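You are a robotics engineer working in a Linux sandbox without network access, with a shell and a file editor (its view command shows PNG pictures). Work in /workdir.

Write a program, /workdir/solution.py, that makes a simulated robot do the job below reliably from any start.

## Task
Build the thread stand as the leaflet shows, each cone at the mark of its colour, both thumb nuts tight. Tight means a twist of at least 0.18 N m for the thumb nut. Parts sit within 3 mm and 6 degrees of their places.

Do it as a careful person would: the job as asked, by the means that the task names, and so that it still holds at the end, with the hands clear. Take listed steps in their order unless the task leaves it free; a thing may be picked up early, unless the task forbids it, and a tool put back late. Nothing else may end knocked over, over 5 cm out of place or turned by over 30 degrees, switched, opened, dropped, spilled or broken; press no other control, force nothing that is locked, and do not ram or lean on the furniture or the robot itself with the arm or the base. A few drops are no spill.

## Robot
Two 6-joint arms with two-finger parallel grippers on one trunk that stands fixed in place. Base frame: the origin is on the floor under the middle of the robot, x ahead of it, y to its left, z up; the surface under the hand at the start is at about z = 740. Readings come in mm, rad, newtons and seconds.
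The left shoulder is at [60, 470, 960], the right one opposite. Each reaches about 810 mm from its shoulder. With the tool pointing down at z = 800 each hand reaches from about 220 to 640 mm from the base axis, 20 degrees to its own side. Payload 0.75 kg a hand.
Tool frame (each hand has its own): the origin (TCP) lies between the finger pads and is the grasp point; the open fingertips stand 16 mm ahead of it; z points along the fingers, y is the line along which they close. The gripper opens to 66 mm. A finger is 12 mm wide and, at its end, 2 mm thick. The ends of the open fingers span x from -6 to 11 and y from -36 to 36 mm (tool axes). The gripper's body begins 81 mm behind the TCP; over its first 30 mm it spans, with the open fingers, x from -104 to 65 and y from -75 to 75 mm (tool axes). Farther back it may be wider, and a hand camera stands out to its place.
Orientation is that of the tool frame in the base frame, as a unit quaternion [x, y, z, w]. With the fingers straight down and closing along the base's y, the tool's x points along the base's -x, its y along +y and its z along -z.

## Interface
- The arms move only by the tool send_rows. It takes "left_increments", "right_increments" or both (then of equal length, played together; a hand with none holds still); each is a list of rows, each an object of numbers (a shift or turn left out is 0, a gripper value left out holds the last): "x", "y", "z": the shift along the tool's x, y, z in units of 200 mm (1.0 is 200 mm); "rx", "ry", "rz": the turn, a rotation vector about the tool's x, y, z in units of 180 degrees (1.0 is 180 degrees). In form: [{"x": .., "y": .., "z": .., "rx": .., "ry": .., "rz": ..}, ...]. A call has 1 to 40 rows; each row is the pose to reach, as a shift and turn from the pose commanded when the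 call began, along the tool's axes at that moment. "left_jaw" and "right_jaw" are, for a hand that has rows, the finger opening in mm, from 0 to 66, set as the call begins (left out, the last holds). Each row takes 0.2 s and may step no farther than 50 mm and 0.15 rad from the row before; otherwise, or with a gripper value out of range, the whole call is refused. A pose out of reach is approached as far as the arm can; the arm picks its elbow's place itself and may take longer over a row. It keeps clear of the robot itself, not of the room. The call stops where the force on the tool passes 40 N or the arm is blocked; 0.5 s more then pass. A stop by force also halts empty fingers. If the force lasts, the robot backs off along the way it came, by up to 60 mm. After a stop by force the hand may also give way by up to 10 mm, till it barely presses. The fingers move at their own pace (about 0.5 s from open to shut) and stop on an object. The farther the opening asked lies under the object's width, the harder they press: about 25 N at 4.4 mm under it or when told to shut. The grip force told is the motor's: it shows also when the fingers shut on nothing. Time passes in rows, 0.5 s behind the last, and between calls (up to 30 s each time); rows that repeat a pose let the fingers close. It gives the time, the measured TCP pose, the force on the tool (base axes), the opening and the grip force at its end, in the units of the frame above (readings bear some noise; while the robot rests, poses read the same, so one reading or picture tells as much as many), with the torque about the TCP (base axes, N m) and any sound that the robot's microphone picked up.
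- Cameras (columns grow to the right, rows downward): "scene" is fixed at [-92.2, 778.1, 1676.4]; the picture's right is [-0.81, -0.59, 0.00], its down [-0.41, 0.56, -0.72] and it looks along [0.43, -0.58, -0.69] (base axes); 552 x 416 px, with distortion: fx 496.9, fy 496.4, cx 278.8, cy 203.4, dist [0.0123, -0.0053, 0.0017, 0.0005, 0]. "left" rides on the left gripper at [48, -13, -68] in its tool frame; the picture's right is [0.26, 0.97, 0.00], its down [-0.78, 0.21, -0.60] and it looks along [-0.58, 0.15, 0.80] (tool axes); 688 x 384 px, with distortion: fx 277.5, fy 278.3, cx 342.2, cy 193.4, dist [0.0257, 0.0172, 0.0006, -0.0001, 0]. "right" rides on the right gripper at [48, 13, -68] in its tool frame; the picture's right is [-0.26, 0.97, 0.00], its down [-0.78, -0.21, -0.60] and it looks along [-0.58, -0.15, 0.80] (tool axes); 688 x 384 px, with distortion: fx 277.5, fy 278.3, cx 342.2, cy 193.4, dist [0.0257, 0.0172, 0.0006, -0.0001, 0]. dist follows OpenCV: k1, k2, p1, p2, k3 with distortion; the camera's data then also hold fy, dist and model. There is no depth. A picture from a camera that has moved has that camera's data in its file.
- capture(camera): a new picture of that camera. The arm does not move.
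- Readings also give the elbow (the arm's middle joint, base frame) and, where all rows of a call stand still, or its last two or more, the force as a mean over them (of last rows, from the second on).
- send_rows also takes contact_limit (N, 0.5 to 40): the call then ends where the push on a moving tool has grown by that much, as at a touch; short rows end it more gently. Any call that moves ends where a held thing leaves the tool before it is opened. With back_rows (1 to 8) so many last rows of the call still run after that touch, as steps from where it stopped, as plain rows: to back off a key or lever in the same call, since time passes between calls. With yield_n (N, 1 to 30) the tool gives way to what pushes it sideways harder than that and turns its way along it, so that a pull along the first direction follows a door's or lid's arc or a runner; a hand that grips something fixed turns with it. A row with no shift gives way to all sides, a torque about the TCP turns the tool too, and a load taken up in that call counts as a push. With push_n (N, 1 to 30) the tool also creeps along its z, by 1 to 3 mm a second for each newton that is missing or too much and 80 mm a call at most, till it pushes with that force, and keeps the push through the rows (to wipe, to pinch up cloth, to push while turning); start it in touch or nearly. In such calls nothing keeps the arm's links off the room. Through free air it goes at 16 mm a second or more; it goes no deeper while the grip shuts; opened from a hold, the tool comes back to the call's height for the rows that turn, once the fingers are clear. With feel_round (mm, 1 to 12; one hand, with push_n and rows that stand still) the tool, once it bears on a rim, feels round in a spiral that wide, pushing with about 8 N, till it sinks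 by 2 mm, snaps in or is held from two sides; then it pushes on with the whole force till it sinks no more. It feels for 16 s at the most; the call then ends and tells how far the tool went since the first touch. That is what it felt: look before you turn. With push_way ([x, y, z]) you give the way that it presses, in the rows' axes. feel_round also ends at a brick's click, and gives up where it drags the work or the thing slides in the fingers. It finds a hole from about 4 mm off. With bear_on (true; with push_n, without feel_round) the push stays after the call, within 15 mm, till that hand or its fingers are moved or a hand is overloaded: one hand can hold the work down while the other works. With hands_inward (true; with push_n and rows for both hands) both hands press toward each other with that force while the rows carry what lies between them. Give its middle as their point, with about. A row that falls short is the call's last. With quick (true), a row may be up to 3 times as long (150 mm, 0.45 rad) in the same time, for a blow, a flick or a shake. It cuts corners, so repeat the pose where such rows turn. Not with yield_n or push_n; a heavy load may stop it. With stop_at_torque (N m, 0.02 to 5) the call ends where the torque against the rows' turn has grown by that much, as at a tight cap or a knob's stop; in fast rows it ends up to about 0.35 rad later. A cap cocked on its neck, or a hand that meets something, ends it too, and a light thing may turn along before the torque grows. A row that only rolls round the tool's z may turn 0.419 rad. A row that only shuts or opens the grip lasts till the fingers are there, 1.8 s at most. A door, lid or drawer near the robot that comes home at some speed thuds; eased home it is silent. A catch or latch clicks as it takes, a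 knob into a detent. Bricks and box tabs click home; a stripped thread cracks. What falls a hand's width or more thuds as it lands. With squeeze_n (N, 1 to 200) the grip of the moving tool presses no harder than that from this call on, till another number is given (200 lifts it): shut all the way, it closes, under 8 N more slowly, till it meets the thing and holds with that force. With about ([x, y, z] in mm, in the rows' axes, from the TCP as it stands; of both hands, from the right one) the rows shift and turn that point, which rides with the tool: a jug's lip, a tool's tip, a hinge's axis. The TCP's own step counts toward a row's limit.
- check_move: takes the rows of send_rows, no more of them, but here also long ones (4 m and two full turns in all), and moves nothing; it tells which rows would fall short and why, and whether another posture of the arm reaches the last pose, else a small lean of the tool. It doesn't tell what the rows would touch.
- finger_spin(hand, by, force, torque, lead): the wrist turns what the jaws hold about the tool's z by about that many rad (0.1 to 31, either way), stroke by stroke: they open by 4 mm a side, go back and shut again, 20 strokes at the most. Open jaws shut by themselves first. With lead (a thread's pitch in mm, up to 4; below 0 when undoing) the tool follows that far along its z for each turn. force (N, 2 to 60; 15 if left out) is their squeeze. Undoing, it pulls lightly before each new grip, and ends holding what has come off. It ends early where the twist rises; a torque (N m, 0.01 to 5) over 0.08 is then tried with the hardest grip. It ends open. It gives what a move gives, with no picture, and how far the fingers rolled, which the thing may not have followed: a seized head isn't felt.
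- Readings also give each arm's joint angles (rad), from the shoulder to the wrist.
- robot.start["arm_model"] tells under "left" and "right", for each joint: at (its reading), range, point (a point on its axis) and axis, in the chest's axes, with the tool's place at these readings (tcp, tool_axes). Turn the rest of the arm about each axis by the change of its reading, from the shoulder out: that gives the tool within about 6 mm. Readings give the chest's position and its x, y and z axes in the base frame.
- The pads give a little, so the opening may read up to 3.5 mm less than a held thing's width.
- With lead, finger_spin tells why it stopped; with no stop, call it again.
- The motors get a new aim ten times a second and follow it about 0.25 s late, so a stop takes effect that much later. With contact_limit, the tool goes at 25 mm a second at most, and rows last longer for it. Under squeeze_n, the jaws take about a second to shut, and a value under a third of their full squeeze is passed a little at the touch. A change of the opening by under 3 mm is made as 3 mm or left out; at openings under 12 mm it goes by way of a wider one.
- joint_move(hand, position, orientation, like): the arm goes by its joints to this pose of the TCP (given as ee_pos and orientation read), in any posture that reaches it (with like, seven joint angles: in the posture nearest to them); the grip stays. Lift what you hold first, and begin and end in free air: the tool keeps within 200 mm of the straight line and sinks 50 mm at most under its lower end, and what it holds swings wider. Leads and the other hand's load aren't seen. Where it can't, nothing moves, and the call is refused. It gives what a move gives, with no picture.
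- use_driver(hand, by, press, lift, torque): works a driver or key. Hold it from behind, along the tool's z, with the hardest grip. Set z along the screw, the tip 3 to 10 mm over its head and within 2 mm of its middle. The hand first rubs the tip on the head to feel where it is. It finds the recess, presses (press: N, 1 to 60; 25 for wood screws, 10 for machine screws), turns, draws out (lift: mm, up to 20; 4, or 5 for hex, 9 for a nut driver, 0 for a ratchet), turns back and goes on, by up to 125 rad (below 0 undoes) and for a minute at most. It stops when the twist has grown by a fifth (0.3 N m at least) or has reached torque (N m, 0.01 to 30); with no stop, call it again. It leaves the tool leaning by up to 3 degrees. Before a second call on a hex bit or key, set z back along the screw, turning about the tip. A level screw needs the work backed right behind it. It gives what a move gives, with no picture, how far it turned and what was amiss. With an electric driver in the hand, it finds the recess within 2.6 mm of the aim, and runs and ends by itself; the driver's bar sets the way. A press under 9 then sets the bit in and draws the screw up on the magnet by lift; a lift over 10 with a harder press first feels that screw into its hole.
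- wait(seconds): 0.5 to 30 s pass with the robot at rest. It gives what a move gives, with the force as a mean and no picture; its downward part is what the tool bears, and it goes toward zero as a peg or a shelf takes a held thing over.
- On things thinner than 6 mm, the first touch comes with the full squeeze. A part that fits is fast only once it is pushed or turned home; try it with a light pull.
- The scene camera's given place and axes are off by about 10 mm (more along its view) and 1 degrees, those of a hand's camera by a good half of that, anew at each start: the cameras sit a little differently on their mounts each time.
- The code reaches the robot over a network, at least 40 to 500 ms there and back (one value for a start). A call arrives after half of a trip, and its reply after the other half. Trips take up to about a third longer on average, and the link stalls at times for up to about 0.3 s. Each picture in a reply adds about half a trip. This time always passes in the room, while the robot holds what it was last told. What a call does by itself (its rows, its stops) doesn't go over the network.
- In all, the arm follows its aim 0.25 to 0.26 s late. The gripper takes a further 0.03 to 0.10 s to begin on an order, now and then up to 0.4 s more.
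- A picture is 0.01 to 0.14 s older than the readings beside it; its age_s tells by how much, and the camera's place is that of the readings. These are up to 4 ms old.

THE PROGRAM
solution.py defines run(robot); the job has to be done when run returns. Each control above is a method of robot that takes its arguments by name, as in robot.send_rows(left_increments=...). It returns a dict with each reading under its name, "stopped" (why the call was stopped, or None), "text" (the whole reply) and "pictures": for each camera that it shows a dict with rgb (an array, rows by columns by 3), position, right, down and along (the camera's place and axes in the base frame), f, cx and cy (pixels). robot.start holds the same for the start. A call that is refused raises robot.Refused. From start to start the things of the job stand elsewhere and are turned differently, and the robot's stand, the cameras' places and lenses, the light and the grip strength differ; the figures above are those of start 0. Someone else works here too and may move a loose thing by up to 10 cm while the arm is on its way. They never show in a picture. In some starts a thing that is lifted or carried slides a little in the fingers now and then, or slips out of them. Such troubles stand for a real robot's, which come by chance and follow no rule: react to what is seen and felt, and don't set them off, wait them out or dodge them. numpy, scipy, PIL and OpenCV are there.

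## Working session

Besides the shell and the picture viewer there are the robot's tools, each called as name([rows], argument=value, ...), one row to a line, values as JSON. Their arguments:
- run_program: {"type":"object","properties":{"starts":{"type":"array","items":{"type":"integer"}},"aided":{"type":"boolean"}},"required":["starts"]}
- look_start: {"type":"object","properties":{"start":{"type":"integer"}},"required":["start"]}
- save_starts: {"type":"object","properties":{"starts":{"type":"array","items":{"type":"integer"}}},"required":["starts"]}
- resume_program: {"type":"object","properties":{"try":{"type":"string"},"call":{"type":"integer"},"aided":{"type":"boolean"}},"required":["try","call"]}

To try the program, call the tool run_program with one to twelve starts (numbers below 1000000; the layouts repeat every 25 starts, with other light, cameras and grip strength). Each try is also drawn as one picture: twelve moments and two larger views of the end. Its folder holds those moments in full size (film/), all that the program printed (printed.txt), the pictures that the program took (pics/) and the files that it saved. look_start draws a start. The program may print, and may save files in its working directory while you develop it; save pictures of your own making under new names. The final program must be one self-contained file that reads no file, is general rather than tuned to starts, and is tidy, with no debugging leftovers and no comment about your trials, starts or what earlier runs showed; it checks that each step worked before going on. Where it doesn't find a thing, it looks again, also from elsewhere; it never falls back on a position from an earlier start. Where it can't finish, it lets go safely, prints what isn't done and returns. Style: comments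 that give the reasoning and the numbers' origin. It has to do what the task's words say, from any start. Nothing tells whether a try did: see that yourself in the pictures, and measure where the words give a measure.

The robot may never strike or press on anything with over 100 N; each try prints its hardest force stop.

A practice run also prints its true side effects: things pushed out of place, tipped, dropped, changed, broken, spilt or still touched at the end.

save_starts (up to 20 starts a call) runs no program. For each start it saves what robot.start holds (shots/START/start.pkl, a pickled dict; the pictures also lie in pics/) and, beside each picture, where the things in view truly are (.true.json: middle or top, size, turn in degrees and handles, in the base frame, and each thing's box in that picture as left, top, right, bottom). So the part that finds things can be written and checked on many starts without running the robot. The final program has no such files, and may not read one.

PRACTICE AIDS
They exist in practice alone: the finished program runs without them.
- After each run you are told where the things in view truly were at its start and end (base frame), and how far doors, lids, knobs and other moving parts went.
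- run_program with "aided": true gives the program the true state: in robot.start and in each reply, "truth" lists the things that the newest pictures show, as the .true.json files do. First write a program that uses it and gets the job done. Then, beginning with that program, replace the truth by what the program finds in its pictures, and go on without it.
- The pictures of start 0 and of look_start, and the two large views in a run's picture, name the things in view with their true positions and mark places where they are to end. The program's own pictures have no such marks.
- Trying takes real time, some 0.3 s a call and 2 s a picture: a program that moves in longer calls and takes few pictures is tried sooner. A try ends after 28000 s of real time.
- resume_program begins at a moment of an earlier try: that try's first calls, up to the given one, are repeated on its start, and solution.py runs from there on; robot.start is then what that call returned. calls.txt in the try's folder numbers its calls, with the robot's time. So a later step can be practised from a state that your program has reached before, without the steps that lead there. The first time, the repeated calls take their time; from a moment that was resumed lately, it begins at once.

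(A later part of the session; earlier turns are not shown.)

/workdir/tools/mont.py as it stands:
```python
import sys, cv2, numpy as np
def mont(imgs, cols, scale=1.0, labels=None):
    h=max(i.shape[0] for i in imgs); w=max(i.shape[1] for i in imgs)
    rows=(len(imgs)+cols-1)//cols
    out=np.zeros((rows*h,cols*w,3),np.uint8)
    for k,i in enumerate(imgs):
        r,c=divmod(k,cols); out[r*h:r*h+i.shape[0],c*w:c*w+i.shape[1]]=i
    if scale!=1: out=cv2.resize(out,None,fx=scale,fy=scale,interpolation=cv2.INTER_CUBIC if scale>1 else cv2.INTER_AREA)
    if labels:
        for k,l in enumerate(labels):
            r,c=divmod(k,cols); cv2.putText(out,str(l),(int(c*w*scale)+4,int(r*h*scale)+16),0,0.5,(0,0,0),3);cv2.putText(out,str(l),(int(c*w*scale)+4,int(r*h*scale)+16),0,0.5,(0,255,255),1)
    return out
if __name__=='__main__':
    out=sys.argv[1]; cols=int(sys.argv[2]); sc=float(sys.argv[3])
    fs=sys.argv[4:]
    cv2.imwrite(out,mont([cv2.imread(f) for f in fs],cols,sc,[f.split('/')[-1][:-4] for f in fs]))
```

```bash
cd /workdir && cat src/f_world.py
```

```text
# ----------------------------------------------------------------------------
# The parts, and keeping track of them with the hands' cameras.
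# ----------------------------------------------------------------------------

class Kind:
    """What the parts of one kind share.  turns: how many turns about z leave it the
    same.  patch: the colour, height and half sizes (or radius) by which it is found."""

    def __init__(self, name, count, shape, turns, patch=None):
        self.name, self.count, self.shape, self.patch = name, count, shape, patch
        self.turns = standing(0, 0, 0, np.arange(turns) * 2 * np.pi / turns)
        self.round = turns == ROUND
        self.hulls = shape.hulls()
        points = np.vstack(self.hulls + [edge[0] for edge in shape.parts])
        self.outline = points[np.unique(np.round(points / 16), axis=0, return_index=True)[1]]
        self.radius, self.low, self.high = np.hypot(points[:, 0], points[:, 1]).max(), points.min(0), points.max(0)

    def level(self, shift):
        """The covariance of such a part that stands level and may be this far off."""
        return spread(shift, 0.05, 0.03, 0 if self.round else shift / max(self.radius, 30) / DEG)


ROUND = 24      # a round part is tried in steps of 15 degrees
FOOT = Kind("foot", 1, foot_shape(), 1, ("white", PLATE_TOP, 58, 205))
CONE = Kind("cone", 3, cone_shape(), ROUND, ("green", 8, 42))
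RACK = Kind("post rack", 1, rack_shape(), 2, ("dark", 12, 52, 22))
POST = Kind("post", 2, post_shape(), 4)
BAR = Kind("bar", 1, bar_shape(), 2, ("white", REST_TOP + BAR_TOP, 12, 202))
RESTS = Kind("bar rest", 1, rests_shape(), 2)
DISH = Kind("dish", 3, dish_shape(), ROUND, ("white", 7, 53))
HOLDER = Kind("holder", 3, holder_shape(), ROUND, ("dark", 15, 14))
NUT = Kind("thumb nut", 2, nut_shape(), ROUND, ("dark", 12, 13.5))
LEAFLET = Kind("leaflet", 1, leaflet_shape(), 1)
SURROUNDINGS = surroundings_shape()

# Parts are searched for on the whole bench between its front edge and the wall.
CELL = 3.0
BENCH_X, BENCH_Y = np.meshgrid(np.arange(215, 830, CELL), np.arange(-430, 650, CELL), indexing="ij")
SEEN, UNSEEN = 0.42, 0.27       # a part in view has 0.55 to 0.8 of its edges found, clutter about 0.2
FINGER_NOISE = np.diag([1.2, 0.6, 1.8, 0.016, 0.016, 0.016]) ** 2      # their rounded edges are vague
POST_PLAY = spread(0.5, 0.2, 0.7, 1.5)                                  # in a slot or socket


class Part(Frame):
    def __init__(self, belief, kind):
        super().__init__(belief, None, np.eye(4), spread())
        self.kind, self.lost = kind, True
        self.slack = spread()       # how it may move unnoticed where it now is
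        self.colours = []           # views of its coloured spots: number, size in the picture, colour

    def stand(self, T, covariance):
        self.put(None, T, covariance)
        self.slack, self.lost = self.kind.level(3.0), False

    def colour(self, spot=0):
        """The median of the five largest views of a spot; None if it has not been seen."""
        views = sorted((view for view in self.colours if view[0] == spot), key=lambda view: view[1])[-5:]
        return np.median([view[2] for view in views], 0) if views else None


class Shot:
    """A picture of one hand's camera, with the state of the arms at that time."""

    def __init__(self, arm, other):
        self.arm, self.q, self.gap = arm, arm.q, arm.gap
        self.view = View(arm.robot.capture(camera=arm.side)["pictures"][arm.side])
        self.other_arm = other.spheres(other.q, other.gap)
        self.fits = {}

    def mask_fingers(self):
        covered, g = np.zeros_like(self.view.clear), self.gap / 2
        corners = np.array([(-1.8, g, 16), (8.1, g, 16), (8.1, g + 1.9, 16), (15.6, g + 19, -23),
                            (16.6, g + 60, -24), (-32, g + 90, -60), (-32, g + 8, -66), (-1.8, g, 16)])
        for way in (1, -1):
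            uv = self.view.pixels(apply(inverse(self.arm.camera.local), polyline(corners * (1, way, 1), 12)))
            cv2.fillPoly(covered, [np.clip(uv, -3000, 3000).round().astype(np.int32)], 1)
        self.view.clear = 1 - cv2.dilate(covered, np.ones((9, 9), np.uint8))

    @property
    def camera(self):
        return self.arm.tool(self.q) @ self.arm.camera.local

    def expect(self, frame):
        """A frame's pose as the camera has it, its twist for each error of the filter,
        and the covariances of that twist: by the readings' noise alone, and in all."""
        tool = self.arm.locate(self.q)
        (camera, own), (T, J) = self.arm.camera.locate(tool), tool if frame is self.arm else frame.locate()
        T = inverse(camera) @ T
        H = J - adjoint(inverse(T)) @ own
        carry = adjoint(inverse(self.arm.camera.local @ T))
        noise = FINGER_NOISE if frame is self.arm else carry @ READING_NOISE @ carry.T * (not frame.rides_on(self.arm))
        return T, H, noise, H @ frame.belief.covariance @ H.T + noise

    def absorb(self, frame, fit):
        T, H, noise, _ = self.expect(frame)
        frame.belief.update(H, fit.information, fit.pull_from(T), noise)
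        self.fits[frame] = fit

    def hidden(self, points, parts):
        """Whether these parts or the other arm hide points given in the camera's frame."""
        camera = self.camera
        centres, radii = apply(inverse(camera), self.other_arm[0]), self.other_arm[1]
        ahead = unit(points) @ centres.T
        along = np.clip(ahead, 0, np.linalg.norm(points, axis=1)[:, None])
        hidden = ((centres * centres).sum(1) - along * (2 * ahead - along) < radii ** 2).any(1)
        for part in parts:
            back = inverse(part.pose) @ camera
            hidden |= part.kind.shape.hides(back[:3, 3], apply(back, points), 0.8)
        return hidden

    def measure(self, kind, T, covariance, parts):
        """Fits a kind of part near T (camera frame), where these parts don't hide it."""
        fit = self.view.fit(kind.shape, T, covariance, lambda points: self.hidden(points, parts))
        return fit if fit and fit.amount >= 5 else None

    def likeness(self, colour, parts):
        """For each pixel: how much it has this colour, judged against the wooden top
        (so whatever the light), and whether it is clear of the fingers and these parts."""
        rgb = self.view.rgb
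        red, green, blue = rgb[::4, ::4].reshape(-1, 3).T + 1
        wooden = (abs(blue / red - 0.53) < 0.19) & (abs(green / red - 0.77) < 0.15) & (red > 60)
        wood = np.median(np.c_[red, green, blue][wooden], 0) if wooden.sum() > 50 else (180, 145, 100)
        red, green, blue = np.moveaxis(rgb / wood, -1, 0)
        score = {"white": np.minimum((blue - 1.2) / 0.3, (red - 0.8) / 0.2), "green": (green - 1.5 * red) / 0.2,
                 "dark": (0.58 - np.maximum(red, green)) / 0.2}[colour]
        clear, back = self.view.clear.copy(), inverse(self.camera)
        for points in (apply(back @ part.pose, hull) for part in parts for hull in part.kind.hulls):
            if points[:, 2].min() > 10:
                uv = np.clip(self.view.pixels(points), -3000, 3000).round().astype(np.int32)
                cv2.fillConvexPoly(clear, cv2.convexHull(uv), 0)
        return np.clip(score, 0, 1).astype(np.float32) * clear, clear.astype(np.float32)


def patches(shots, kind, parts, bench, count):
    """The likeliest poses of a kind on the bench, by its colour patch in these shots.
    Each shot is laid on the plane of the patch, where all views of it coincide."""
    colour, level, *size = kind.patch
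    plane = np.dstack([BENCH_X, BENCH_Y, np.full_like(BENCH_X, TABLE_Z + level)])
    total, views = np.zeros((2, *BENCH_X.shape), np.float32)
    for shot in shots:
        points = apply(inverse(shot.camera), plane)
        uv = np.where(points[..., 2:] > 30, shot.view.pixels(points), -9).clip(-9, 1e4).astype(np.float32)
        score, clear = (cv2.remap(image, uv, None, cv2.INTER_LINEAR) for image in shot.likeness(colour, parts))
        total, views = total + score, views + clear
    maps = total / np.maximum(views, 1), np.minimum(views, 1)
    half = int((np.linalg.norm(size) + 20) / CELL)
    offsets = np.dstack(np.mgrid[-half:half + 1, -half:half + 1]) * CELL
    yaws = DEG * (np.zeros(1) if kind.round else np.arange(-90, 90, 8) if kind is RACK else np.arange(-42, 43, 1.5))
    ratings = np.zeros((len(yaws), *BENCH_X.shape), np.float32)
    for rating, yaw in zip(ratings, yaws):
        x, y = np.moveaxis(np.abs(offsets @ turn(2, yaw)[:2, :2]), -1, 0)
        beyond = np.hypot(x, y) - size[0] if kind.round else np.maximum(x - size[0], y - size[1])
        for sign, mask in ((1, beyond < 0), (-1, (beyond > 6) & (beyond < 18))):      # the patch, a band round it
            kernel = (mask / mask.sum()).astype(np.float32)
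            amount, shown = (cv2.filter2D(m, -1, kernel, borderType=cv2.BORDER_CONSTANT) for m in maps)
            rating += sign * amount / np.maximum(shown, 0.4)
    free = SURROUNDINGS.distance(apply(inverse(bench), plane.reshape(-1, 3))).reshape(BENCH_X.shape) > 0
    rating, best, poses = ratings.max(0) * free, ratings.argmax(0), []
    while len(poses) < count and rating.max() > 0.3:
        cell = np.unravel_index(rating.argmax(), rating.shape)
        poses.append(standing(BENCH_X[cell], BENCH_Y[cell], TABLE_Z + REST_TOP * (kind is BAR), yaws[best[cell]]))
        rating[np.hypot(BENCH_X - BENCH_X[cell], BENCH_Y - BENCH_Y[cell]) < 1.8 * min(size)] = 0
    return poses


class World:
    """Both arms and all parts.  A part is lost until a picture has shown it."""

    def __init__(self, robot):
        self.belief = Belief()
        self.left, self.right = self.arms = [Arm(robot, side, self.belief) for side in ("left", "right")]
        self.parts = [Part(self.belief, kind) for kind in (FOOT, CONE, RACK, POST, BAR, RESTS, DISH, HOLDER, NUT, LEAFLET)
                      for _ in range(kind.count)]
        self.foot, self.rack, self.bar, self.rests, self.leaflet = (
            self.of(kind)[0] for kind in (FOOT, RACK, BAR, RESTS, LEAFLET))
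        self.leaflet.stand(standing(650, 105, TABLE_Z), spread(60))     # at the back of the work place
        self.probe = Frame(self.belief, None, np.eye(4), spread())      # stands in for a part being tried

    def other(self, arm):
        return self.right if arm is self.left else self.left

    def of(self, kind):
        return [part for part in self.parts if part.kind is kind]

    def lost(self):
        return [part for part in self.parts if part.lost]

    def known(self, but=()):
        return [part for part in self.parts if not any(part.rides_on(other) for other in [*self.lost(), *but])]

    def shoot(self, arm, fingers=False):
        shot = Shot(arm, self.other(arm))
        if fingers:         # they tell how the camera sits on the hand
            T, _, _, covariance = shot.expect(arm)
            fit = shot.view.fit(fingers_shape(shot.gap), T, covariance)
            if fit and fit.support > 0.55:
                shot.absorb(arm, fit)
        shot.mask_fingers()
        return shot

    def match(self, shot, part):
        """Whether the shot shows the part about where it is believed; None if it can't tell."""
        T, _, _, tight = shot.expect(part)
        others = [other for other in self.known() if other is not part]
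        fit = shot.measure(part.kind, T, tight + part.slack / 25, others)
        if fit is None:
            return None
        if fit.support < 0.6:
            wide = shot.measure(part.kind, T, tight + part.slack, others)
            if wide and wide.support > fit.support + 0.08:
                fit = wide
        if fit.support < SEEN:
            return False if fit.support < UNSEEN and fit.amount > 9 else None
        if fit.evidence(T, tight + part.slack) > fit.evidence(T, tight) + 2:       # it has moved
            part.loosen(part.slack)
        shot.absorb(part, fit)
        self.note_colours(shot, part, others)
        return True

    def note_colours(self, shot, part, others):
        """Notes the colour of a cone's thread, or of each mark on the foot's front."""
        T = shot.expect(part)[0]
        eye = inverse(T)[:3, 3]
        if part.kind is FOOT:
            spots = [polyline([(-58, y - 14, 9.3), (-58, y + 14, 9.3)], 8) for y in SPINDLES]
        elif part.kind is CONE:
            spots = [23.4 * unit(eye * (1, 1, 0)) + polyline([55 * UP, 115 * UP], 8)]
        else:
            return
        for number, spot in enumerate(spots):
            uv = shot.view.pixels(apply(T, spot))
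            size = np.linalg.norm(shot.view.pixels(apply(T, spot[4] + UP)) - uv[4])     # px for a mm of height
            clear = (shot.view.shows(uv) & (apply(T, spot)[:, 2] > 30) & ~shot.hidden(apply(T, spot), others)
                     & ~part.kind.shape.hides(eye, spot, -0.4))
            if clear.sum() > 5:
                part.colours.append((number, size, np.median(shot.view.colours(uv[clear]), 0) * shot.view.gain))

    def confirm(self, shots, kind, T, covariance):
        """How well the shots bear out a part near T, with the best shot and its fit."""
        self.probe.put(None, T, covariance)
        others, fits = [part for part in self.known() if kind is not FOOT or part is not self.foot], []
        for shot in shots:
            seen, _, _, wide = shot.expect(self.probe)
            fits.append((shot, shot.measure(kind, seen, wide, others)))
        fits = [(shot, fit) for shot, fit in fits if fit]
        if not fits:
            return 0, None, None
        support = np.average([fit.support for _, fit in fits], weights=[fit.amount for _, fit in fits])
        return support, *max(fits, key=lambda pair: (pair[1].support - UNSEEN) * pair[1].amount)

    def anchor(self, shot):
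        """An arm's first pictures may be centimetres off.  The foot, found in one by its
        colour, ties that arm to the other."""
        for T in patches([shot], FOOT, [], self.leaflet.pose, 1):
            support, _, fit = self.confirm([shot], FOOT, T, FOOT.level(5))
            if support > SEEN and fit.amount > 25:
                if self.foot.lost:
                    self.foot.stand(T, FOOT.level(40))
                shot.absorb(self.foot, fit)
                return True
        return False

    def find(self, shots):
        """Searches the shots for all lost parts, the large ones first: they hide the rest."""
        for kinds in ([FOOT], [CONE], [RACK], [POST], [BAR], [DISH], [HOLDER, NUT]):
            lost = [part for part in self.lost() if part.kind in kinds]
            if not lost or kinds == [POST] and self.rack.lost:
                continue
            if kinds == [POST]:
                poses, covariance = [self.rack.pose @ pose((x, 0, RACK_FLOOR)) for x in RACK_SLOTS], 3 * POST_PLAY
            else:
                poses = patches(shots, kinds[0], self.known(), self.leaflet.pose, len(lost) + 2)
                covariance = kinds[0].level(5)
            trials = [max(((*self.confirm(shots, kind, T, covariance), kind, T) for kind in kinds),
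                          key=lambda trial: trial[0]) for T in poses]
            for support, best, fit, kind, T in sorted(trials, key=lambda trial: -trial[0]):
                part = next((part for part in lost if part.lost and part.kind is kind), None)
                rivals = [other for other in self.known() if other.kind in kinds]
                if part and support > SEEN and all(np.linalg.norm((other.pose - T)[:3, 3]) > 1.5 * kind.radius
                                                   for other in rivals):
                    self.restore(part, T)
                    best.absorb(part, fit)
                    for shot in shots:
                        if shot is not best:
                            self.match(shot, part)

    def restore(self, part, T):
        part.stand(T, part.kind.level(20))
        if part.kind is CONE:
            part.colours = []
        if part.kind is POST:
            part.put(self.rack, inverse(self.rack.pose) @ T, POST_PLAY)
            part.slack = POST_PLAY
        if part.kind is BAR:
            self.rests.stand(raised(T, -REST_TOP), spread())

    def refilter(self, shots):
        """The first updates were made about poses that were far off.  This forgets what
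        they taught, starts from where they led, and takes in all the shots anew."""
        for shot in shots:
            for part in self.known([self.rests]):
                self.match(shot, part)
        for frame in self.belief.frames:
            frame.put(frame.parent, frame.local, frame.prior)
        for shot in shots:
            for frame, fit in list(shot.fits.items()):
                shot.absorb(frame, fit)

    def look(self, arm):
        """Takes a picture and refines all that it shows.  A loose part that has gone from
        its place is lost, unless the same picture shows where it now is."""
        shot = self.shoot(arm)
        parts = sorted(self.known([self.rests]), key=lambda part: not part.rides_on(arm))
        shot.missed = [part for part in parts if self.match(shot, part) is False]
        for part in shot.missed:
            part.lost = part.parent is None and part is not self.leaflet
        self.find([shot])
        return shot
```

```bash
cd /workdir && cat src/g_plan.py
```

```text
# ----------------------------------------------------------------------------
# Planning: grips, free spots, places to look from, and ways between them.
# ----------------------------------------------------------------------------

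class Hold:
    """How a kind is gripped: across this width, at one of these heights on its axis and
    with one of these leans (degrees, the best first), reach mm short of the fingertips."""

    def __init__(self, width, opening, reach, heights, leans, lift=25.0, azimuth=0.0):
        self.width, self.opening, self.lift = width, opening, lift
        self.pinch = np.array([3.2, 0.0, 16 - reach])       # the pads' middle line is at x = 3.2
        choices = list(itertools.product(heights, leans))
        self.grips = np.array([pose(height * UP, leaning(azimuth, lean * DEG)) @ pose(-self.pinch)
                               for height, lean in choices])
        self.costs = np.array([abs(height - heights[0]) / 25 + abs(lean - leans[0]) / 10 for height, lean in choices])


# The hand's rail is 67 mm behind the TCP, so over a spindle the hand has to lean.
HOLDS = {DISH: Hold(21, 44, 6, [13], [30, 25, 35, 40, 45]),
         HOLDER: Hold(28, 46, 6, [10], [25, 10, 15, 20, 30, 35, 40, 45]),
         POST: Hold(16, 40, 12, [135, 110, 160, 185], [40, 30, 50, 55, 60, 65], lift=45),
         CONE: Hold(46.8, 66, 12, [125], [30, 20, 40, 50]),
         BAR: Hold(24, 44, 7, [4], [10, 0, 20, 30], azimuth=np.pi / 2),
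         NUT: Hold(27.4, 44, 5, [12], [0, 10, 20, 30, 35, 40, 45])}

APPROACH = 55.0         # the hand comes and goes along its fingers, this far
NARROW, AMPLE = 4.0, 14.0       # the least clearance at a grip, and what is as good as any
JOINT_MM = np.array([450, 450, 350, 120, 150, 80])      # about how far a radian of each joint moves the hand
FOG = Shape()           # where a lost part may be: all the work place, as high as a post
FOG.box(300, 460, 0, 250, (-110, 0))


class Move:
    """A part's way to a goal: by which arm, with which tool pose in the part's frame."""

    def __init__(self, score, arm, part, grip, goal):
        self.score, self.arm, self.part, self.grip, self.goal = score, arm, part, grip, goal


def best_of(moves):
    return max((move for move in moves if move and move.score > -np.inf), key=lambda move: move.score, default=None)


class Planner(World):
    def __init__(self, robot):
        super().__init__(robot)
        self.random = np.random.default_rng(0)

    def distance(self, points, reach, but=()):
        """From points (n x 3) to the nearest thing; parts count only within reach."""
        free = SURROUNDINGS.distance(apply(inverse(self.leaflet.pose), points))
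        for part in self.parts:
            if part not in but:
                local = apply(inverse(part.pose), points)
                near = ((local > part.kind.low - reach) & (local < part.kind.high + reach)).all(1)
                if near.any():
                    free[near] = np.minimum(free[near], part.kind.shape.distance(local[near]))
        return free

    def clearance(self, arm, q, gap, but=(), travelling=False):
        """The arm's least distance to anything, for joint angles (..., 6).  On the
        way its load counts too, and so do the other arm and parts that may be anywhere."""
        centres, radii = arm.spheres(q, gap, travelling)
        points, radii = centres.reshape(-1, 3), np.broadcast_to(radii, centres.shape[:-1]).ravel()
        free = self.distance(points, 70, [*but, arm.load]) - radii
        if travelling:
            other = self.other(arm)
            others, sizes = other.spheres(other.q, other.gap)
            free = np.minimum(free, (cdist(points, others) - sizes).min(1) - radii - 15)
            if self.lost():     # passing through the fog is possible, but dear
                free = np.minimum(free, np.maximum(FOG.distance(apply(inverse(self.leaflet.pose), points)) - radii, 15))
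        else:
            free[radii == 0] *= 3       # the fingertips are placed by sight, and need less room
        return free.reshape(centres.shape[:-1]).min(-1)

    def rate(self, arm, kind, stands, grips, rise, but=()):
        """For parts standing at these poses (n) and these grips (m): the score of the best
        of the part's turns, and that turned grip.  The hand has to come in along its
        fingers and go up by rise, with room and well within its joints' ranges."""
        turned = kind.turns @ grips[:, None]
        T = stands[:, None, None] @ turned
        scores = np.where(in_range(arm.joints(T), 0.04), 0.0, -np.inf)
        for index in np.array_split(np.flatnonzero(scores == 0), 1 + (scores == 0).sum() // 300):
            at = T.reshape(-1, 4, 4)[index]
            q = arm.joints(np.array([at, backed(at, APPROACH / 2), backed(at, APPROACH),
                                     raised(at, rise / 2), raised(at, rise + 12)]))
            room = np.full(len(at), -np.inf)
            possible = in_range(q, 0.04).all(0)
            if possible.any():
                room[possible] = self.clearance(arm, q[:, possible], HOLDS[kind].opening, but).min(0)
            strain = (12 * np.maximum(0.6 - q[..., 2], 0) + 12 * np.maximum(0.45 - q[..., 4], 0)
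                      + 1.5 * np.abs(q[..., 3]) + 0.7 * np.abs(q[..., 5])).max(0)
            scores.flat[index] = np.where(room > NARROW, np.minimum(room, AMPLE) - strain, -np.inf)
        return scores.max(-1), turned[np.arange(len(grips)), scores.argmax(-1)]

    def ways_to_hold(self, arm, part, T, rise, but=()):
        """The score and the grip for each way to hold the part at one pose."""
        hold = HOLDS[part.kind]
        scores, grips = self.rate(arm, part.kind, T[None], hold.grips, rise, but)
        return scores[0] - hold.costs, grips[0]

    def link(self, arm, part, scores, stands, rise, but=()):
        """Given the scores of the ways to hold at one end of a move: for each of these
        poses at its other end, the best score of the whole move and that way's number."""
        hold, usable = HOLDS[part.kind], np.flatnonzero(scores > -np.inf)
        if not len(usable) or not len(stands):
            return np.full(len(stands), -np.inf), np.zeros(len(stands), int)
        there = self.rate(arm, part.kind, stands, hold.grips[usable], rise, [part, *but])[0] - hold.costs[usable]
        both = 0.8 * np.minimum(there, scores[usable]) + 0.1 * (there + scores[usable])
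        return both.max(1), usable[both.argmax(1)]

    def moves(self, part, stands, rise, but=()):
        """For each of these poses, the best single move that takes the part there."""
        found = []
        for arm in self.arms:
            picks, grips = self.ways_to_hold(arm, part, part.pose, HOLDS[part.kind].lift, but)
            found.append([Move(score, arm, part, grips[way], stand)
                          for score, way, stand in zip(*self.link(arm, part, picks, stands, rise, but), stands)])
        return [best_of(options) for options in zip(*found)]

    def spots(self, part, wanted=lambda points: True, count=60):
        """Some of the free places on the bench where the part could stand."""
        x, y = np.meshgrid(np.arange(-385, -20, 10.0), np.arange(-370, 400, 10.0))
        points = apply(self.leaflet.pose, np.c_[x.ravel(), y.ravel(), np.zeros(x.size)])
        rim = part.kind.radius * turn(2, np.arange(16) * np.pi / 8)[:, :, 0]
        body = np.vstack([rim, rim / 2, (0, 0, 0)]) + 13 * UP
        room = self.distance((points[:, None] + body).reshape(-1, 3), 30, [part]).reshape(len(points), -1).min(1)
        return pose(self.random.permutation(points[(room > 9) & wanted(points)])[:count])

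    def relay(self, part, goal, rise, but=()):
        """The best move to a spot from which another grip or the other hand can go on."""
        lift = HOLDS[part.kind].lift
        takers, givers = ({arm: self.ways_to_hold(arm, part, *end)[0] for arm in self.arms}
                          for end in ((part.pose, lift, but), (goal, rise, [part, *but])))

        def within_reach(points):
            near = {arm: np.linalg.norm(points - arm.shoulder[:3, 3], axis=1) < 760 for arm in self.arms}
            return np.all([np.any([near[arm] & (ends[arm].max() > -np.inf) for arm in self.arms], 0)
                           for ends in (takers, givers)], 0)

        spots = self.spots(part, within_reach)
        onward = np.max([self.link(arm, part, givers[arm], spots, lift, but)[0] for arm in self.arms], 0)
        moves = self.moves(part, spots[onward > -np.inf], lift, but)
        for move, score in zip(moves, onward[onward > -np.inf]):
            if move:
                move.score = min(move.score, score)
        return best_of(moves)

    def route(self, arm, goal, but=()):
        """Joint angles row by row from the arm to the goal.  A lazy roadmap: the shortest way
        through random poses is checked, and costs more the closer it passes to anything."""
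        def room(q):
            return self.clearance(arm, q, arm.gap, but, True)

        def along(a, b):
            return np.linspace(nodes[a], nodes[b], int(lengths[a, b] / 10) + 2)

        ends = np.array([arm.q, goal])
        share = np.clip(self.random.uniform(-0.3, 1.3, (500, 1)), 0, 1)
        scale = self.random.uniform(15, 130, (500, 1))
        T = shifted(arm.tool(arm.q + share * (goal - arm.q)), scale * (self.random.standard_normal((500, 3)) + (-0.3, 0, 0.8)))
        T[:, :3, :3] = turn(2, self.random.normal(0, scale[:, 0] / 300)) @ T[:, :3, :3]
        vias = arm.joints(T)
        vias = vias[in_range(vias, 0.05)]
        nodes = np.vstack([ends, vias[room(vias) > 14][:160]])
        least = np.r_[np.minimum(room(ends) - 1.5, 11), np.full(len(nodes) - 2, 11)]
        lengths = cdist(nodes * JOINT_MM, nodes * JOINT_MM)
        costs, checked = lengths + 60, {}
        for _ in range(600):
            total, before = dijkstra(costs, indices=0, return_predecessors=True)
            if total[1] > 1e6:
                break
            legs, b = [], 1
            while b:
                legs, b = [(before[b], b), *legs], before[b]
            if all(leg in checked for leg in legs):
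                return np.vstack([paced(along(a, b), lengths[a, b], checked[a, b]) for a, b in legs])
            for a, b in set(legs) - set(checked):
                free = room(along(a, b))
                checked[a, b], checked[b, a] = free, free[::-1]
                floor = np.minimum(11, np.minimum(*(least[end] + 0.15 * np.linalg.norm((along(a, b) - nodes[end]) * JOINT_MM, axis=1) for end in (a, b))))
                costs[a, b] = costs[b, a] = costs[a, b] + (1e7 if (free < floor).any() else 1.5 * np.maximum(32 - free, 0).sum())
        raise Trouble(f"the {arm.side} arm finds no free way")


def paced(line, length, room):
    """Rows along a straight line of joint angles: slower where there is little room,
    and starting and ending gently, since the arm lags and would cut the corner."""
    marks, done, rows = np.linspace(0, length, len(line)), 0.0, []
    while done < length:
        near = room[np.abs(marks - done - 15) < 45].min()
        done += min(np.clip(near, 12, 42), 12 + 0.8 * done, 6 + 0.55 * (length - done))
        rows.append(line[0] + (line[-1] - line[0]) * min(done / length, 1))
    return np.array(rows + [line[-1]])
```

```bash
cd /workdir && cat src/h_job.py tools/devrun.py tools/mk.sh
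```

```text
# ----------------------------------------------------------------------------
# Handling: looking round, picking, carrying and fitting parts.
# ----------------------------------------------------------------------------

# Tool poses (x, y, z, azimuth, lean), higher than any part, whose pictures cover the work place.
SURVEY = {"left": [(300, 200, 1080, 0, 5), (420, 140, 1060, 10, 10), (440, 420, 1070, -10, 15),
                   (270, 450, 1080, -25, 0)],
          "right": [(400, -100, 1040, 45, 15), (270, -40, 1080, 10, 0), (400, -220, 1050, 10, 12),
                    (270, -260, 1060, 15, 0)]}
PARKED = {"left": (250, 560, 1060, 0, 5), "right": (250, -400, 1040, 0, 5)}

# In the fingers, about the point of the pinch: how well a part sits, and how it may slip.
GRIP_SPREAD = np.diag([0.5, 0.3, 0.5, 0.4 * DEG, 1.0 * DEG, 0.5 * DEG]) ** 2
GRIP_SLACK = np.diag([3.0, 0.4, 3.0, 1.0 * DEG, 6.0 * DEG, 1.0 * DEG]) ** 2


def tool_at(x, y, z, azimuth, lean):
    return pose((x, y, z), leaning(azimuth * DEG, lean * DEG))


class Place:
    """Where a part belongs.  It goes on from rise mm higher up."""

    def __init__(self, name, kind, parent, local, rise=0.0):
        self.name, self.kind, self.parent, self.local, self.rise = name, kind, parent, local, rise
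        self.part = None

    @property
    def pose(self):
        return self.parent.pose @ self.local if self.parent else self.local


class Handler(Planner):
    def travel(self, arm, T, but=()):
        arm.find_aim()
        arm.follow(self.route(arm, arm.joints(T), but))

    def park(self, arm):
        T = tool_at(*PARKED[arm.side])
        if np.linalg.norm((arm.pose - T)[:3, 3]) > 40:
            self.travel(arm, T)

    def survey(self):
        """Finds the parts, and with them where each arm truly is."""
        shots = []
        self.park(self.right)
        for arm in self.arms:
            for place in SURVEY[arm.side]:
                self.travel(arm, tool_at(*place))
                shots.append(self.shoot(arm, fingers=True))
            self.park(arm)
            if not any(self.anchor(shot) for shot in shots if shot.arm is arm):
                raise Trouble(f"the {arm.side} camera does not show the foot")
        for shot in shots:
            self.match(shot, self.foot)
            self.match(shot, self.leaflet)
        self.find(shots)
        self.refilter(shots)

    def pick(self, move):
        arm, part, hold, planned = move.arm, move.part, HOLDS[move.part.kind], move.part.pose
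        self.park(self.other(arm))
        if arm.gap > hold.opening + 3:
            arm.set_jaw(hold.opening)
        self.travel(arm, backed(part.pose @ move.grip, APPROACH))
        if arm.gap < hold.opening - 3:
            arm.set_jaw(hold.opening)
        seen = False
        for distance in (APPROACH / 3, 0):
            seen |= part in self.look(arm).fits
            if part.lost or np.linalg.norm((part.pose - planned)[:3, 3]) > 8:
                raise Trouble(f"the {part.kind.name} has been moved")
            arm.glide(backed(part.pose @ move.grip, distance))
        arm.settle(part.pose @ move.grip, hold.pinch, 1.0, 1.5)
        arm.set_jaw(0)
        if not -4 < arm.gap - hold.width < 2:
            arm.set_jaw(hold.opening)
            arm.glide(backed(arm.pose, APPROACH))
            raise Trouble(f"the fingers missed the {part.kind.name}")
        # The pads centre the part and set it parallel to themselves.
        pinch = pose(hold.pinch)
        off = untwist(inverse(arm.pose @ pinch) @ part.pose @ move.grip @ pinch) * (1, 0, 1, 0, 1, 0)
        carry = adjoint(move.grip @ pinch)
        part.put(arm, pinch @ twist(off) @ inverse(move.grip @ pinch), carry @ GRIP_SPREAD @ carry.T)
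        part.slack, arm.load = carry @ GRIP_SLACK @ carry.T, part
        arm.glide(raised(arm.pose, hold.lift), 5, free=False)
        self.check_load(arm)

    def check_load(self, arm):
        shot = self.look(arm)
        if arm.gap < HOLDS[arm.load.kind].width - 5:
            raise Trouble(f"the {arm.load.kind.name} slipped out of the fingers")

    def put(self, arm, place):
        part, hold = arm.load, HOLDS[arm.load.kind]
        scores, grips = self.rate(arm, part.kind, place.pose[None], inverse(part.local)[None], place.rise)
        if scores[0, 0] == -np.inf:
            raise Trouble(f"the {part.kind.name} cannot be set down as it is held")
        turned = grips[0, 0] @ part.local

        def tool(height, offset=(0, 0)):
            return shifted(place.pose @ turned, (*offset, height)) @ inverse(part.local)

        def base():
            return part.local[:3, 3]

        self.travel(arm, tool(place.rise + 14))
        self.check_load(arm)
        offset = (0, 0)
        if place.rise:
            arm.glide(tool(place.rise + 5), 4)
            self.check_load(arm)
            for offset in [(0, 0), *(r * turn(2, a)[:2, 0] for r, n in ((1.2, 6), (2.4, 10)) for a in np.arange(n) * 2 * np.pi / n)]:
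                arm.settle(tool(place.rise + 3, offset), base(), 0.45)
                arm.glide(tool(place.rise - 9, offset), 2.5, free=False)
                if arm.miss(tool(place.rise - 9), base())[2] < 4:
                    break
                arm.glide(tool(place.rise + 6, offset), 4, free=False)
            else:
                raise Trouble(f"the {part.kind.name} does not go on")
            self.look(arm)
        height = arm.miss(tool(0), base())[2]
        for level in np.linspace(height, -2.5, int(height / 25) + 2)[1:]:
            arm.glide(tool(level, offset), 5, free=False)
        self.look(arm)
        arm.set_jaw(hold.opening)
        arm.load = None
        if place.parent:
            part.put(place.parent, place.local @ turned, spread(0.3, 3, 0.5, 0.5))
            part.slack, place.part = spread(0.5, 4, 1, 1), part
            self.foot.loosen(FOOT.level(0.5))
        else:
            part.stand(part.pose * (1, 1, 1, 0) + pose((*part.pose[:2, 3], TABLE_Z)) * (0, 0, 0, 1), part.kind.level(2))
            part.local[:3, :3] = turn(2, yaw_of(part.local))
        arm.glide(backed(arm.pose, APPROACH), 7)
        self.look(arm)


class Job(Handler):
    def __init__(self, robot):
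        super().__init__(robot)
        sides = ("left", "middle", "right")
        self.steps = [
            [Place(f"the {side} dish", DISH, self.foot, pose((0, y, PLATE_TOP)), SPINDLE_TOP - PLATE_TOP) for side, y in zip(sides, SPINDLES)],
            [Place(f"the {side} holder", HOLDER, self.foot, pose((0, y, PLATE_TOP + HUB_TOP)), SPINDLE_TOP - PLATE_TOP - HUB_TOP) for side, y in zip(sides, SPINDLES)],
        ]

    def advance(self):
        places = next(([place for place in step if not place.part] for step in self.steps if not all(place.part for place in step)), None)
        if not places:
            return False
        kind, rise = places[0].kind, places[0].rise
        loose = [part for part in self.of(kind) if all(place.part is not part for step in self.steps for place in step)]
        goals = np.array([place.pose for place in places])
        options = [(move, place) for part in loose for move, place in zip(self.moves(part, goals, rise), places) if move]
        if options:
            move, place = max(options, key=lambda option: option[0].score)
        else:
            move = best_of(self.relay(part, goal, rise) for part in loose for goal in goals)
            if not move:
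                raise Trouble("no way")
            place = Place("a spot", kind, None, move.goal)
        self.pick(move)
        self.put(move.arm, place)
        return True

    def build(self):
        if self.lost():
            self.survey()
        while self.advance():
            pass


def run(robot):
    Job(robot).build()


# ============================ development wrapper ============================
exec(open('/workdir/tools/devlib.py').read())
import os, traceback
_LOG=open('log.txt','w',buffering=1)
def say(*a): print(*a,file=_LOG)
class _Rec:
    def __init__(s,r,n=0): s._r=r; s.start=r.start; s.Refused=r.Refused; s.n=n; s.last=r.start; s.t=0; s.f=open('replies.pkl','wb'); s.truth={}; s._save('start',{},r.start)
    def _save(s,name,kw,o):
        pickle.dump((s.n,name,kw,{k:({c:{a:b for a,b in p.items() if a!='rgb'} for c,p in v.items()} if k=='pictures' else v) for k,v in o.items()}),s.f); s.f.flush()
    def __getattr__(s,name):
        if name.startswith('_'): raise AttributeError(name)
        f=getattr(s._r,name)
        def g(**kw):
            o=f(**kw); s.n+=1; s.t=o.get('time_s',s.t); s._save(name,kw,o)
            if name=='capture': s.truth=o.get('truth')
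            else: s.last=o
            extra=[l for l in o['text'].split('\n') if not l.startswith(('time_s','left_','right_','chest','left joints','right joints','taken'))]
            if extra or o['stopped']: say(f'   #{s.n} {name}:',o['stopped'],extra)
            return o
        return g
    def __getstate__(s): return {}
def _wrap(cls,name,before=None,after=None):
    f=getattr(cls,name)
    def g(self,*a,**k):
        c=before(self,*a,**k) if before else None
        r=f(self,*a,**k)
        if after: after(self,r,c,*a,**k)
        return r
    setattr(cls,name,g)
def _tag(): return f'#{_R.n} t{_R.t:.0f}'
def _glide(arm,r,c,goal,step=8,**k):
    pt=arm.load.local[:3,3] if arm.load else np.zeros(3); m=arm.miss(goal,pt); z=apply(goal,pt)[2]
    say(f'   {_tag()} {arm.side[0]} glide z{z-740:.1f} miss {m} rot {untwist(inverse(goal)@arm.pose)[3:]/DEG} F {arm.force} g{arm.gap} lag {((arm.q-arm.aim)*1000).round().astype(int)}',r or '')
_wrap(Arm,'glide',after=_glide)
_wrap(Arm,'set_jaw',after=lambda arm,r,c,*a,**k: say(f'   {_tag()} {arm.side[0]} jaw {a} -> {arm.gap} f{arm.grip_force} F {arm.force}'))
_wrap(Handler,'travel',before=lambda s,*a,**k:(time.process_time(),_R.t),after=lambda s,r,c,arm,T,*a,**k: say(f'  {_tag()} {arm.side[0]} travel {T[:3,3].round()} miss {arm.miss(T,np.zeros(3))} cpu {time.process_time()-c[0]:.1f} dur {_R.t-c[1]:.1f}'))
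_wrap(Handler,'pick',before=lambda s,m,*a,**k: say(f'{_tag()} PICK {m.part.kind.name} at {m.part.pose[:3,3].round()} by {m.arm.side} lean {180-tilt_of(m.grip)/DEG:.0f} score {m.score:.1f}'))
_wrap(Handler,'put',before=lambda s,arm,place,*a,**k: say(f'{_tag()} PUT {place.name} at {place.pose[:3,3].round()}'))
def _shoot(s,shot,c,*a,**k): shot.n=_R.n; shot.rejected={}; _SHOTS.append(shot)
_SHOTS=[]
_wrap(World,'shoot',after=_shoot)
def _measure(shot,fit,c,kind,*a):
    shot.lastfit=fit
_wrap(Shot,'measure',after=_measure)
def _match(s,r,c,shot,part):
    if not r and getattr(shot,'lastfit',None): shot.rejected[part]=shot.lastfit
_wrap(World,'match',after=_match)
def _flush():
    os.makedirs('ov',exist_ok=True)
    for sh in _SHOTS: cv2.imwrite(f'ov/{sh.n:04d}.jpg',overlay(sh),[cv2.IMWRITE_JPEG_QUALITY,92])
    _SHOTS.clear()
def _look_b(s,arm,*a,**k): return {p:(p.local.copy(),p.pose) for p in s.parts},time.process_time()
def _look(s,shot,c,arm,*a,**k):
    t=''
    for p in s.parts:
        d=untwist(inverse(c[0][p][0])@p.local); f=shot.fits.get(p)
        if p is arm.load or p is s.foot and f or np.abs(d[:3]).max()>.7 or p in shot.missed:
            g=f or shot.rejected.get(p)
            t+=f' {p.kind.name[:5]}'+('*' if p is arm.load else '')+(f'[{100*g.support:.0f}/{g.amount:.0f}]' if g else '')+('MISS' if p in shot.missed else '')+('LOST' if p.lost else '')+(f'{d[:3].round(1)}{(d[3:]/DEG).round(1)}' if np.abs(d[:3]).max()>.15 else '')
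    say(f'  {_tag()} {arm.side[0]} look cpu {time.process_time()-c[1]:.1f}:{t}'); _flush()
_wrap(World,'look',before=_look_b,after=_look)
def _survey(s,*a,**k):
    _flush(); say('leaflet',s.leaflet.pose[:3,3],'zeros',[(a.zeros*1000).round() for a in s.arms])
    st=int(os.getcwd().split('start')[-1])%25
    if st<20: report(s,truth_of(st),say)
_wrap(Handler,'survey',after=_survey)
def _checkpoint(s,*a,**k):
    os.makedirs('ck',exist_ok=True)
    class P(pickle.Pickler):
        def persistent_id(_,o): return ('kind',o.name) if isinstance(o,Kind) else ('robot',) if isinstance(o,_Rec) else ('class',o.__name__) if isinstance(o,type) and globals().get(o.__name__) is o else None
    P(open(f'ck/{_R.n:04d}.pkl','wb')).dump(s); say(f'== checkpoint {_R.n}')
_wrap(Job,'advance',before=_checkpoint)
def _restore(path,robot):
    kinds={k.name:k for k in globals().values() if isinstance(k,Kind)}
    class U(pickle.Unpickler):
        def persistent_load(_,i): return kinds[i[1]] if i[0]=='kind' else robot if i[0]=='robot' else globals()[i[1]]
    return U(open(path,'rb')).load()
_plain_run=run
def run(robot):
    global _R
    st=os.getcwd().split('start')[-1]; cfg=json.load(open('/workdir/resume.json')).get(st) if os.path.exists('/workdir/resume.json') and 'arm_model' not in robot.start or robot.start.get('time_s',1)>0 else None
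    _R=_Rec(robot,cfg[1] if cfg else 0); t0=time.time()
    try:
        if cfg:
            job=_restore(f'/workdir/runs/{cfg[0]}/ck/{cfg[1]:04d}.pkl',_R)
            if os.path.exists('/workdir/tools/hook.py'): exec(open('/workdir/tools/hook.py').read(),globals()); hook(job)
            else: job.build()
        else: _plain_run(_R)
    except BaseException:
        say(traceback.format_exc()); print(traceback.format_exc()[-300:])
    _flush(); print(f'calls {_R.n} sim {_R.t:.0f} real {time.time()-t0:.0f} cpu {time.process_time():.0f}')
#!/bin/bash
# mk.sh [final]: builds solution.py from src/
cd /workdir
python - "$1" <<'P'
import glob,sys
s='\n\n\n'.join(open(f).read().strip('\n') for f in sorted(glob.glob('src/*.py')))+'\n'
if sys.argv[1]!='final': s+=open('tools/devrun.py').read()
open('solution.py','w').write(s); compile(s,'solution.py','exec'); print(len(s.split('\n')),'lines')
P
```

```bash
cd /workdir && cat tools/devlib.py tools/offsurvey.py tools/offplan.py tools/fakesim.py; ls runs; cat runs/008_start3/log.txt | cut -c1-220 | head -60
```

```text
import sys,json,pickle,time
sys.path.insert(0,'/workdir/tools')
from mont import mont
np.set_printoptions(precision=2, suppress=True, linewidth=170)
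NAMES={'thread stand foot':FOOT,'square post':POST,'cone dish':DISH,'cone holder':HOLDER,'thumb nut':NUT,'binding thread cone':CONE,'thread guide bar':BAR}
def truth_of(st):
    tr={}
    for c in ['scene','left','right']:
        for x in json.load(open(f'/workdir/shots/{st}/pics/000_{c}.true.json'))['things']: tr[tuple(x['centre'])]=x
    return list(tr.values())
def true_pose(t): return standing(*t['centre'][:2],t['foot_top_z'][0],0. if NAMES[t['name']].round else (t['yaw']+90)*DEG)
def report(w,truth,out=print):
    s=''
    for p in w.parts:
        c=[true_pose(t) for t in truth if NAMES.get(t['name']) is p.kind]
        if p.lost: s+=f' {p.kind.name}:LOST'
        elif c:
            d=min((p.pose[:3,3]-T[:3,3] for T in c),key=np.linalg.norm); s+=f' {p.kind.name[:4]}:{d[0]:.1f},{d[1]:.1f}'
    out(s)
def overlay(shot):
    im=np.clip(shot.view.rgb,0,255).astype(np.uint8)[:,:,::-1].copy()
    for part,f in list(shot.fits.items())+list(getattr(shot,'rejected',{}).items()):
        ok=shot.fits.get(part) is f
        for p,w in zip(f.samples.uv,f.found): cv2.circle(im,tuple((p*16).astype(int)),11,((255,0,0) if ok else (0,160,0)) if w>.4 else (0,0,255),-1,cv2.LINE_AA,4)
        c=np.clip(np.median(f.samples.uv,0),(0,10),(640,380)).astype(int)
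        for col,th in(((0,0,0),3),((0,255,255) if ok else (80,80,255),1)): cv2.putText(im,'%d/%d'%(100*f.support,f.amount),tuple(c+8),0,0.38,col,th,cv2.LINE_AA)
    return im
def zoom(shot,part,size=440,fit=None,plain=False):
    f=fit or shot.fits[part]; uv=f.samples.uv; c=(uv.min(0)+uv.max(0))/2; h=max(np.ptp(uv,axis=0).max()/2+12,20); k=size/2/h
    M=np.array([[k,0,size/2-k*c[0]],[0,k,size/2-k*c[1]]]); im=cv2.warpAffine(np.clip(shot.view.rgb*shot.view.gain,0,255).astype(np.uint8)[:,:,::-1],M,(size,size),flags=cv2.INTER_CUBIC)
    if not plain:
        for p,w in zip(uv@M[:,:2].T+M[:,2],f.found): cv2.circle(im,tuple((p*16).astype(int)),20,(255,0,0) if w>.4 else (255,0,255),-1,cv2.LINE_AA,4)
    return im
import glob,pickle,sys,time,json
for f in sorted(glob.glob('/workdir/src/[a-f]_*.py')): exec(open(f).read())
exec(open('/workdir/tools/devlib.py').read())
class Fake:
    def __init__(s,start): s.start=start
    def capture(s,camera): return {'pictures':{camera:s.pic}}
_c=World.confirm
def conf(s,shots,kind,T,cov):
    r=_c(s,shots,kind,T,cov); print(f'{kind.name[:4]}({T[0,3]:.0f},{T[1,3]:.0f}):{r[0]:.2f}',end=' '); return r
World.confirm=conf
run=sys.argv[1]; log=pickle.load(open(f'/workdir/runs/{run}/log.pkl','rb'))
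r=Fake(log[0][1]); w=World(r); shots=[]; t=time.time(); n={'left':0,'right':0}
for l in log[1:]:
    if l[0]=='go':
        for a in w.arms: a.read(l[4])
    elif l[0]=='snap' and l[1]!='scene' and n[l[1]]<6:
        r.pic=l[4]['pictures'][l[1]]; shots.append(w.shoot(getattr(w,l[1]),True)); n[l[1]]+=1
for a in w.arms: print(a.side,any(w.anchor(s) for s in shots if s.arm is a))
for s in shots: w.match(s,w.foot)
print(time.time()-t); w.find(shots); print(time.time()-t); report(w,truth_of(int(run.split('start')[1]))); w.refilter(shots); print(time.time()-t)
report(w,truth_of(int(run.split('start')[1])))
for p in w.parts:
    if p.colours: print(p.kind.name,[p.colour(k) for k in range(3)])
cv2.imwrite('/workdir/v/a.png',mont([overlay(s) for s in shots],3,1))
import glob,pickle,sys,time,json
for f in sorted(glob.glob('/workdir/src/[a-g]_*.py')): exec(open(f).read())
exec(open('/workdir/tools/devlib.py').read())
class Fake:
    def __init__(s,start): s.start=start
def setup(st,cls=None):
    w=(cls or Planner)(Fake(pickle.load(open(f'/workdir/shots/{st}/start.pkl','rb')))); tr=truth_of(st)
    for t in tr:
        if t['name'] in NAMES: next(p for p in w.of(NAMES[t['name']]) if p.lost).stand(true_pose(t),spread())
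    a,b=(p.pose[:3,3] for p in w.of(POST)); w.rack.stand(standing(*(a+b)[:2]/2,740,np.arctan2(*(b-a)[1::-1])),spread())
    w.rests.stand(raised(w.bar.pose,-14),spread()); w.leaflet.stand(standing(650,55+50*round((w.foot.pose[1,3]-55)/50-.01),740),spread())
    return w
def lean_of(T): return round(180-tilt_of(T)/DEG)
if __name__=='__main__':
  for st in map(int,sys.argv[1:]):
    w=setup(st); s=f'{st}:'; t=time.time()
    for kind,ys,z,rise in((DISH,SPINDLES,14.2,101),(HOLDER,SPINDLES,34.7,81),(POST,SOCKETS[::-1],14.2,25),(CONE,SPINDLES[::-1],17,98),(BAR,[0],229,22)):
        todo=[w.foot.pose@pose((0,y,z)) for y in ys]; loose=w.of(kind); s+=' | '
        for _ in range(8):
            if not todo: break
            goals=todo[:1] if kind is CONE else todo
            m=best_of(m for p in loose for m in w.moves(p,np.array(goals),rise))
            if m: s+=f'{m.arm.side[0].upper()}{lean_of(m.grip)}:{m.score:.0f} '; m.part.stand(m.goal,spread()); loose.remove(m.part); todo=[g for g in todo if not np.allclose(g,m.goal)]; continue
            m=best_of(w.relay(p,g,rise) for p in loose for g in goals)
            if m: s+=f'({m.arm.side[0]}{lean_of(m.grip)}:{m.score:.0f}@{m.goal[0,3]:.0f},{m.goal[1,3]:.0f}) '; m.part.stand(m.goal,spread()); continue
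            s+='FAIL '
            for p,g in zip(loose,todo): p.stand(g,spread())
            break
    print(s,'%.0fs'%(time.time()-t),flush=True)
# kinematic stand-in for the robot: checks that the program's calls are well formed
import sys,os,pickle
os.makedirs('/tmp/fake_start0',exist_ok=True); os.chdir('/tmp/fake_start0')
exec(open('/workdir/solution.py').read())
class Sim:
    class Refused(Exception): pass
    def __init__(s,st):
        s.start=pickle.load(open(f'/workdir/shots/{st}/start.pkl','rb')); s.o=dict(s.start); s.cmd={a:pose(s.o[a+'_ee_pos'],Rotation.from_quat(s.o[a+'_orientation']).as_matrix()) for a in('left','right')}; s.width=0
    def out(s):
        for a,T in s.cmd.items(): s.o[a+'_ee_pos']=T[:3,3].tolist(); s.o[a+'_orientation']=Rotation.from_matrix(T[:3,:3]).as_quat().tolist()
        s.o['text']=''; return dict(s.o,text='taken')
    def joint_move(s,hand,position,orientation): s.cmd[hand]=pose(position,Rotation.from_quat(orientation).as_matrix()); return s.out()
    def send_rows(s,**k):
        for a in s.cmd:
            T0=s.cmd[a]
            for r in k.get(a+'_increments',[]):
                T=T0@twist(np.array([r.get(c,0) for c in('x','y','z','rx','ry','rz')])*np.repeat([200,np.pi],3)); d=untwist(inverse(s.cmd[a])@T)
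                assert np.linalg.norm(d[:3])<50 and np.linalg.norm(d[3:])<.15,d
                s.cmd[a]=T; s.o['time_s']+=.2
            if a+'_jaw' in k: s.o[a+'_finger_gap']=max(k[a+'_jaw'],s.width)
        s.o['time_s']+=.5; return s.out()
    def capture(s,camera): return dict(text='taken',stopped=None,pictures=s.start['pictures'])
if __name__=='__main__':
    st=int(sys.argv[1]); sim=Sim(st); tr=truth_of(st)
    def find(w,shots):
        if not w.rack.lost: return
        for t in tr:
            if t['name'] in NAMES: next(p for p in w.of(NAMES[t['name']]) if p.lost).stand(true_pose(t),spread())
        a,b=(p.pose[:3,3] for p in w.of(POST)); w.rack.stand(standing(*(a+b)[:2]/2,740,np.arctan2(*(b-a)[1::-1])),spread())
        for p in w.of(POST): p.put(w.rack,inverse(w.rack.pose)@p.pose,spread())
        w.rests.stand(raised(w.bar.pose,-14),spread()); w.leaflet.stand(standing(650,55+50*round((w.foot.pose[1,3]-55)/50-.01),740),spread())
        for i,c in enumerate(w.of(CONE)): c.colours=[(0,2,np.eye(3)[i]*100+20)]; w.foot.colours.append((i,2,np.eye(3)[i]*100+20))
    World.find=find; World.anchor=lambda *a:True; World.refilter=lambda *a:None
    def match(w,shot,part): shot.fits[part]=None; return True
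    World.match=match; _flush=lambda:_SHOTS.clear(); View.fit=lambda *a:None
    _wrap(Handler,'pick',before=lambda s,m:setattr(sim,'width',HOLDS[m.part.kind].width))
    run(sim)
002_start1
003_start1
004_start0
005_start0
005_start2
005_start5
005_start8
006_start0
006_start3
006_start8
007_start0
007_start8
008_start1
008_start3
008_start5
  #2 t7 r travel [ 250. -400. 1040.] miss [-2.  -1.5  2.6] cpu 0.9 dur 6.9
  #4 t10 l travel [ 300.  200. 1080.] miss [-1.8  0.2  0.6] cpu 0.1 dur 2.7
  #6 t12 l travel [ 420.  140. 1060.] miss [-0.3  1.5  0.7] cpu 0.1 dur 2.8
  #8 t16 l travel [ 440.  420. 1070.] miss [-0.8  0.7  0.8] cpu 0.1 dur 3.6
  #10 t19 l travel [ 270.  450. 1080.] miss [-1.8  1.   2. ] cpu 0.1 dur 2.6
  #12 t21 l travel [ 250.  560. 1060.] miss [-1.2 -0.8  1.1] cpu 0.1 dur 2.8
  #13 t26 r travel [ 400. -100. 1040.] miss [-0.8 -1.   0.7] cpu 0.1 dur 5.1
  #15 t29 r travel [ 270.  -40. 1080.] miss [-0.3  2.  -0.3] cpu 0.1 dur 2.6
  #17 t32 r travel [ 400. -220. 1050.] miss [ 1.9  1.  -5.7] cpu 0.1 dur 3.2
  #19 t35 r travel [ 270. -260. 1060.] miss [ 0.  -2.   3.6] cpu 0.1 dur 2.4
  #21 t38 r travel [ 250. -400. 1040.] miss [-1.7 -0.1  2.3] cpu 0.1 dur 2.8
leaflet [647.93 153.95 740.  ] zeros [array([ -6.,   7.,   0.,   7.,  -9., -39.]), array([  7.,  -9.,   1., -23., -11., -16.])]
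 foot:0.6,-1.4 cone:1.5,-2.1 cone:1.2,-2.4 cone:1.2,-1.6 post:LOST post:LOST bar:0.4,-1.5 dish:-1.0,-1.9 dish:0.1,-1.9 dish:0.5,-1.3 hold:0.4,-1.9 hold:0.0,-2.1 hold:0.8,-1.8 thum:0.0,-1.6 thum:0.1,-1.9
== checkpoint 21
#21 t38 PICK dish at [ 646. -126.  740.] by right lean 30 score 13.8
   #22 t47 r jaw (44,) -> 43.9 f0.1 F [0.6 1.4 0.6]
Traceback (most recent call last):
  File "solution.py", line 1661, in run
    else: _plain_run(_R)
          ~~~~~~~~~~^^^^
  File "solution.py", line 1571, in run
    Job(robot).build()
    ~~~~~~~~~~~~~~~~^^
  File "solution.py", line 1566, in build
    while self.advance():
          ~~~~~~~~~~~~^^
  File "solution.py", line 1599, in g
    r=f(self,*a,**k)
  File "solution.py", line 1559, in advance
    self.pick(move)
    ~~~~~~~~~^^^^^^
  File "solution.py", line 1599, in g
    r=f(self,*a,**k)
  File "solution.py", line 1461, in pick
    self.travel(arm, backed(part.pose @ move.grip, APPROACH))
    ~~~~~~~~~~~^^^^^^^^^^^^^^^^^^^^^^^^^^^^^^^^^^^^^^^^^^^^^^
  File "solution.py", line 1599, in g
    r=f(self,*a,**k)
  File "solution.py", line 1432, in travel
    arm.follow(self.route(arm, arm.joints(T), but))
               ~~~~~~~~~~^^^^^^^^^^^^^^^^^^^^^^^^^
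  File "solution.py", line 1383, in route
    raise Trouble(f"the {arm.side} arm finds no free way")
<run_path>.Trouble: the right arm finds no free way
```

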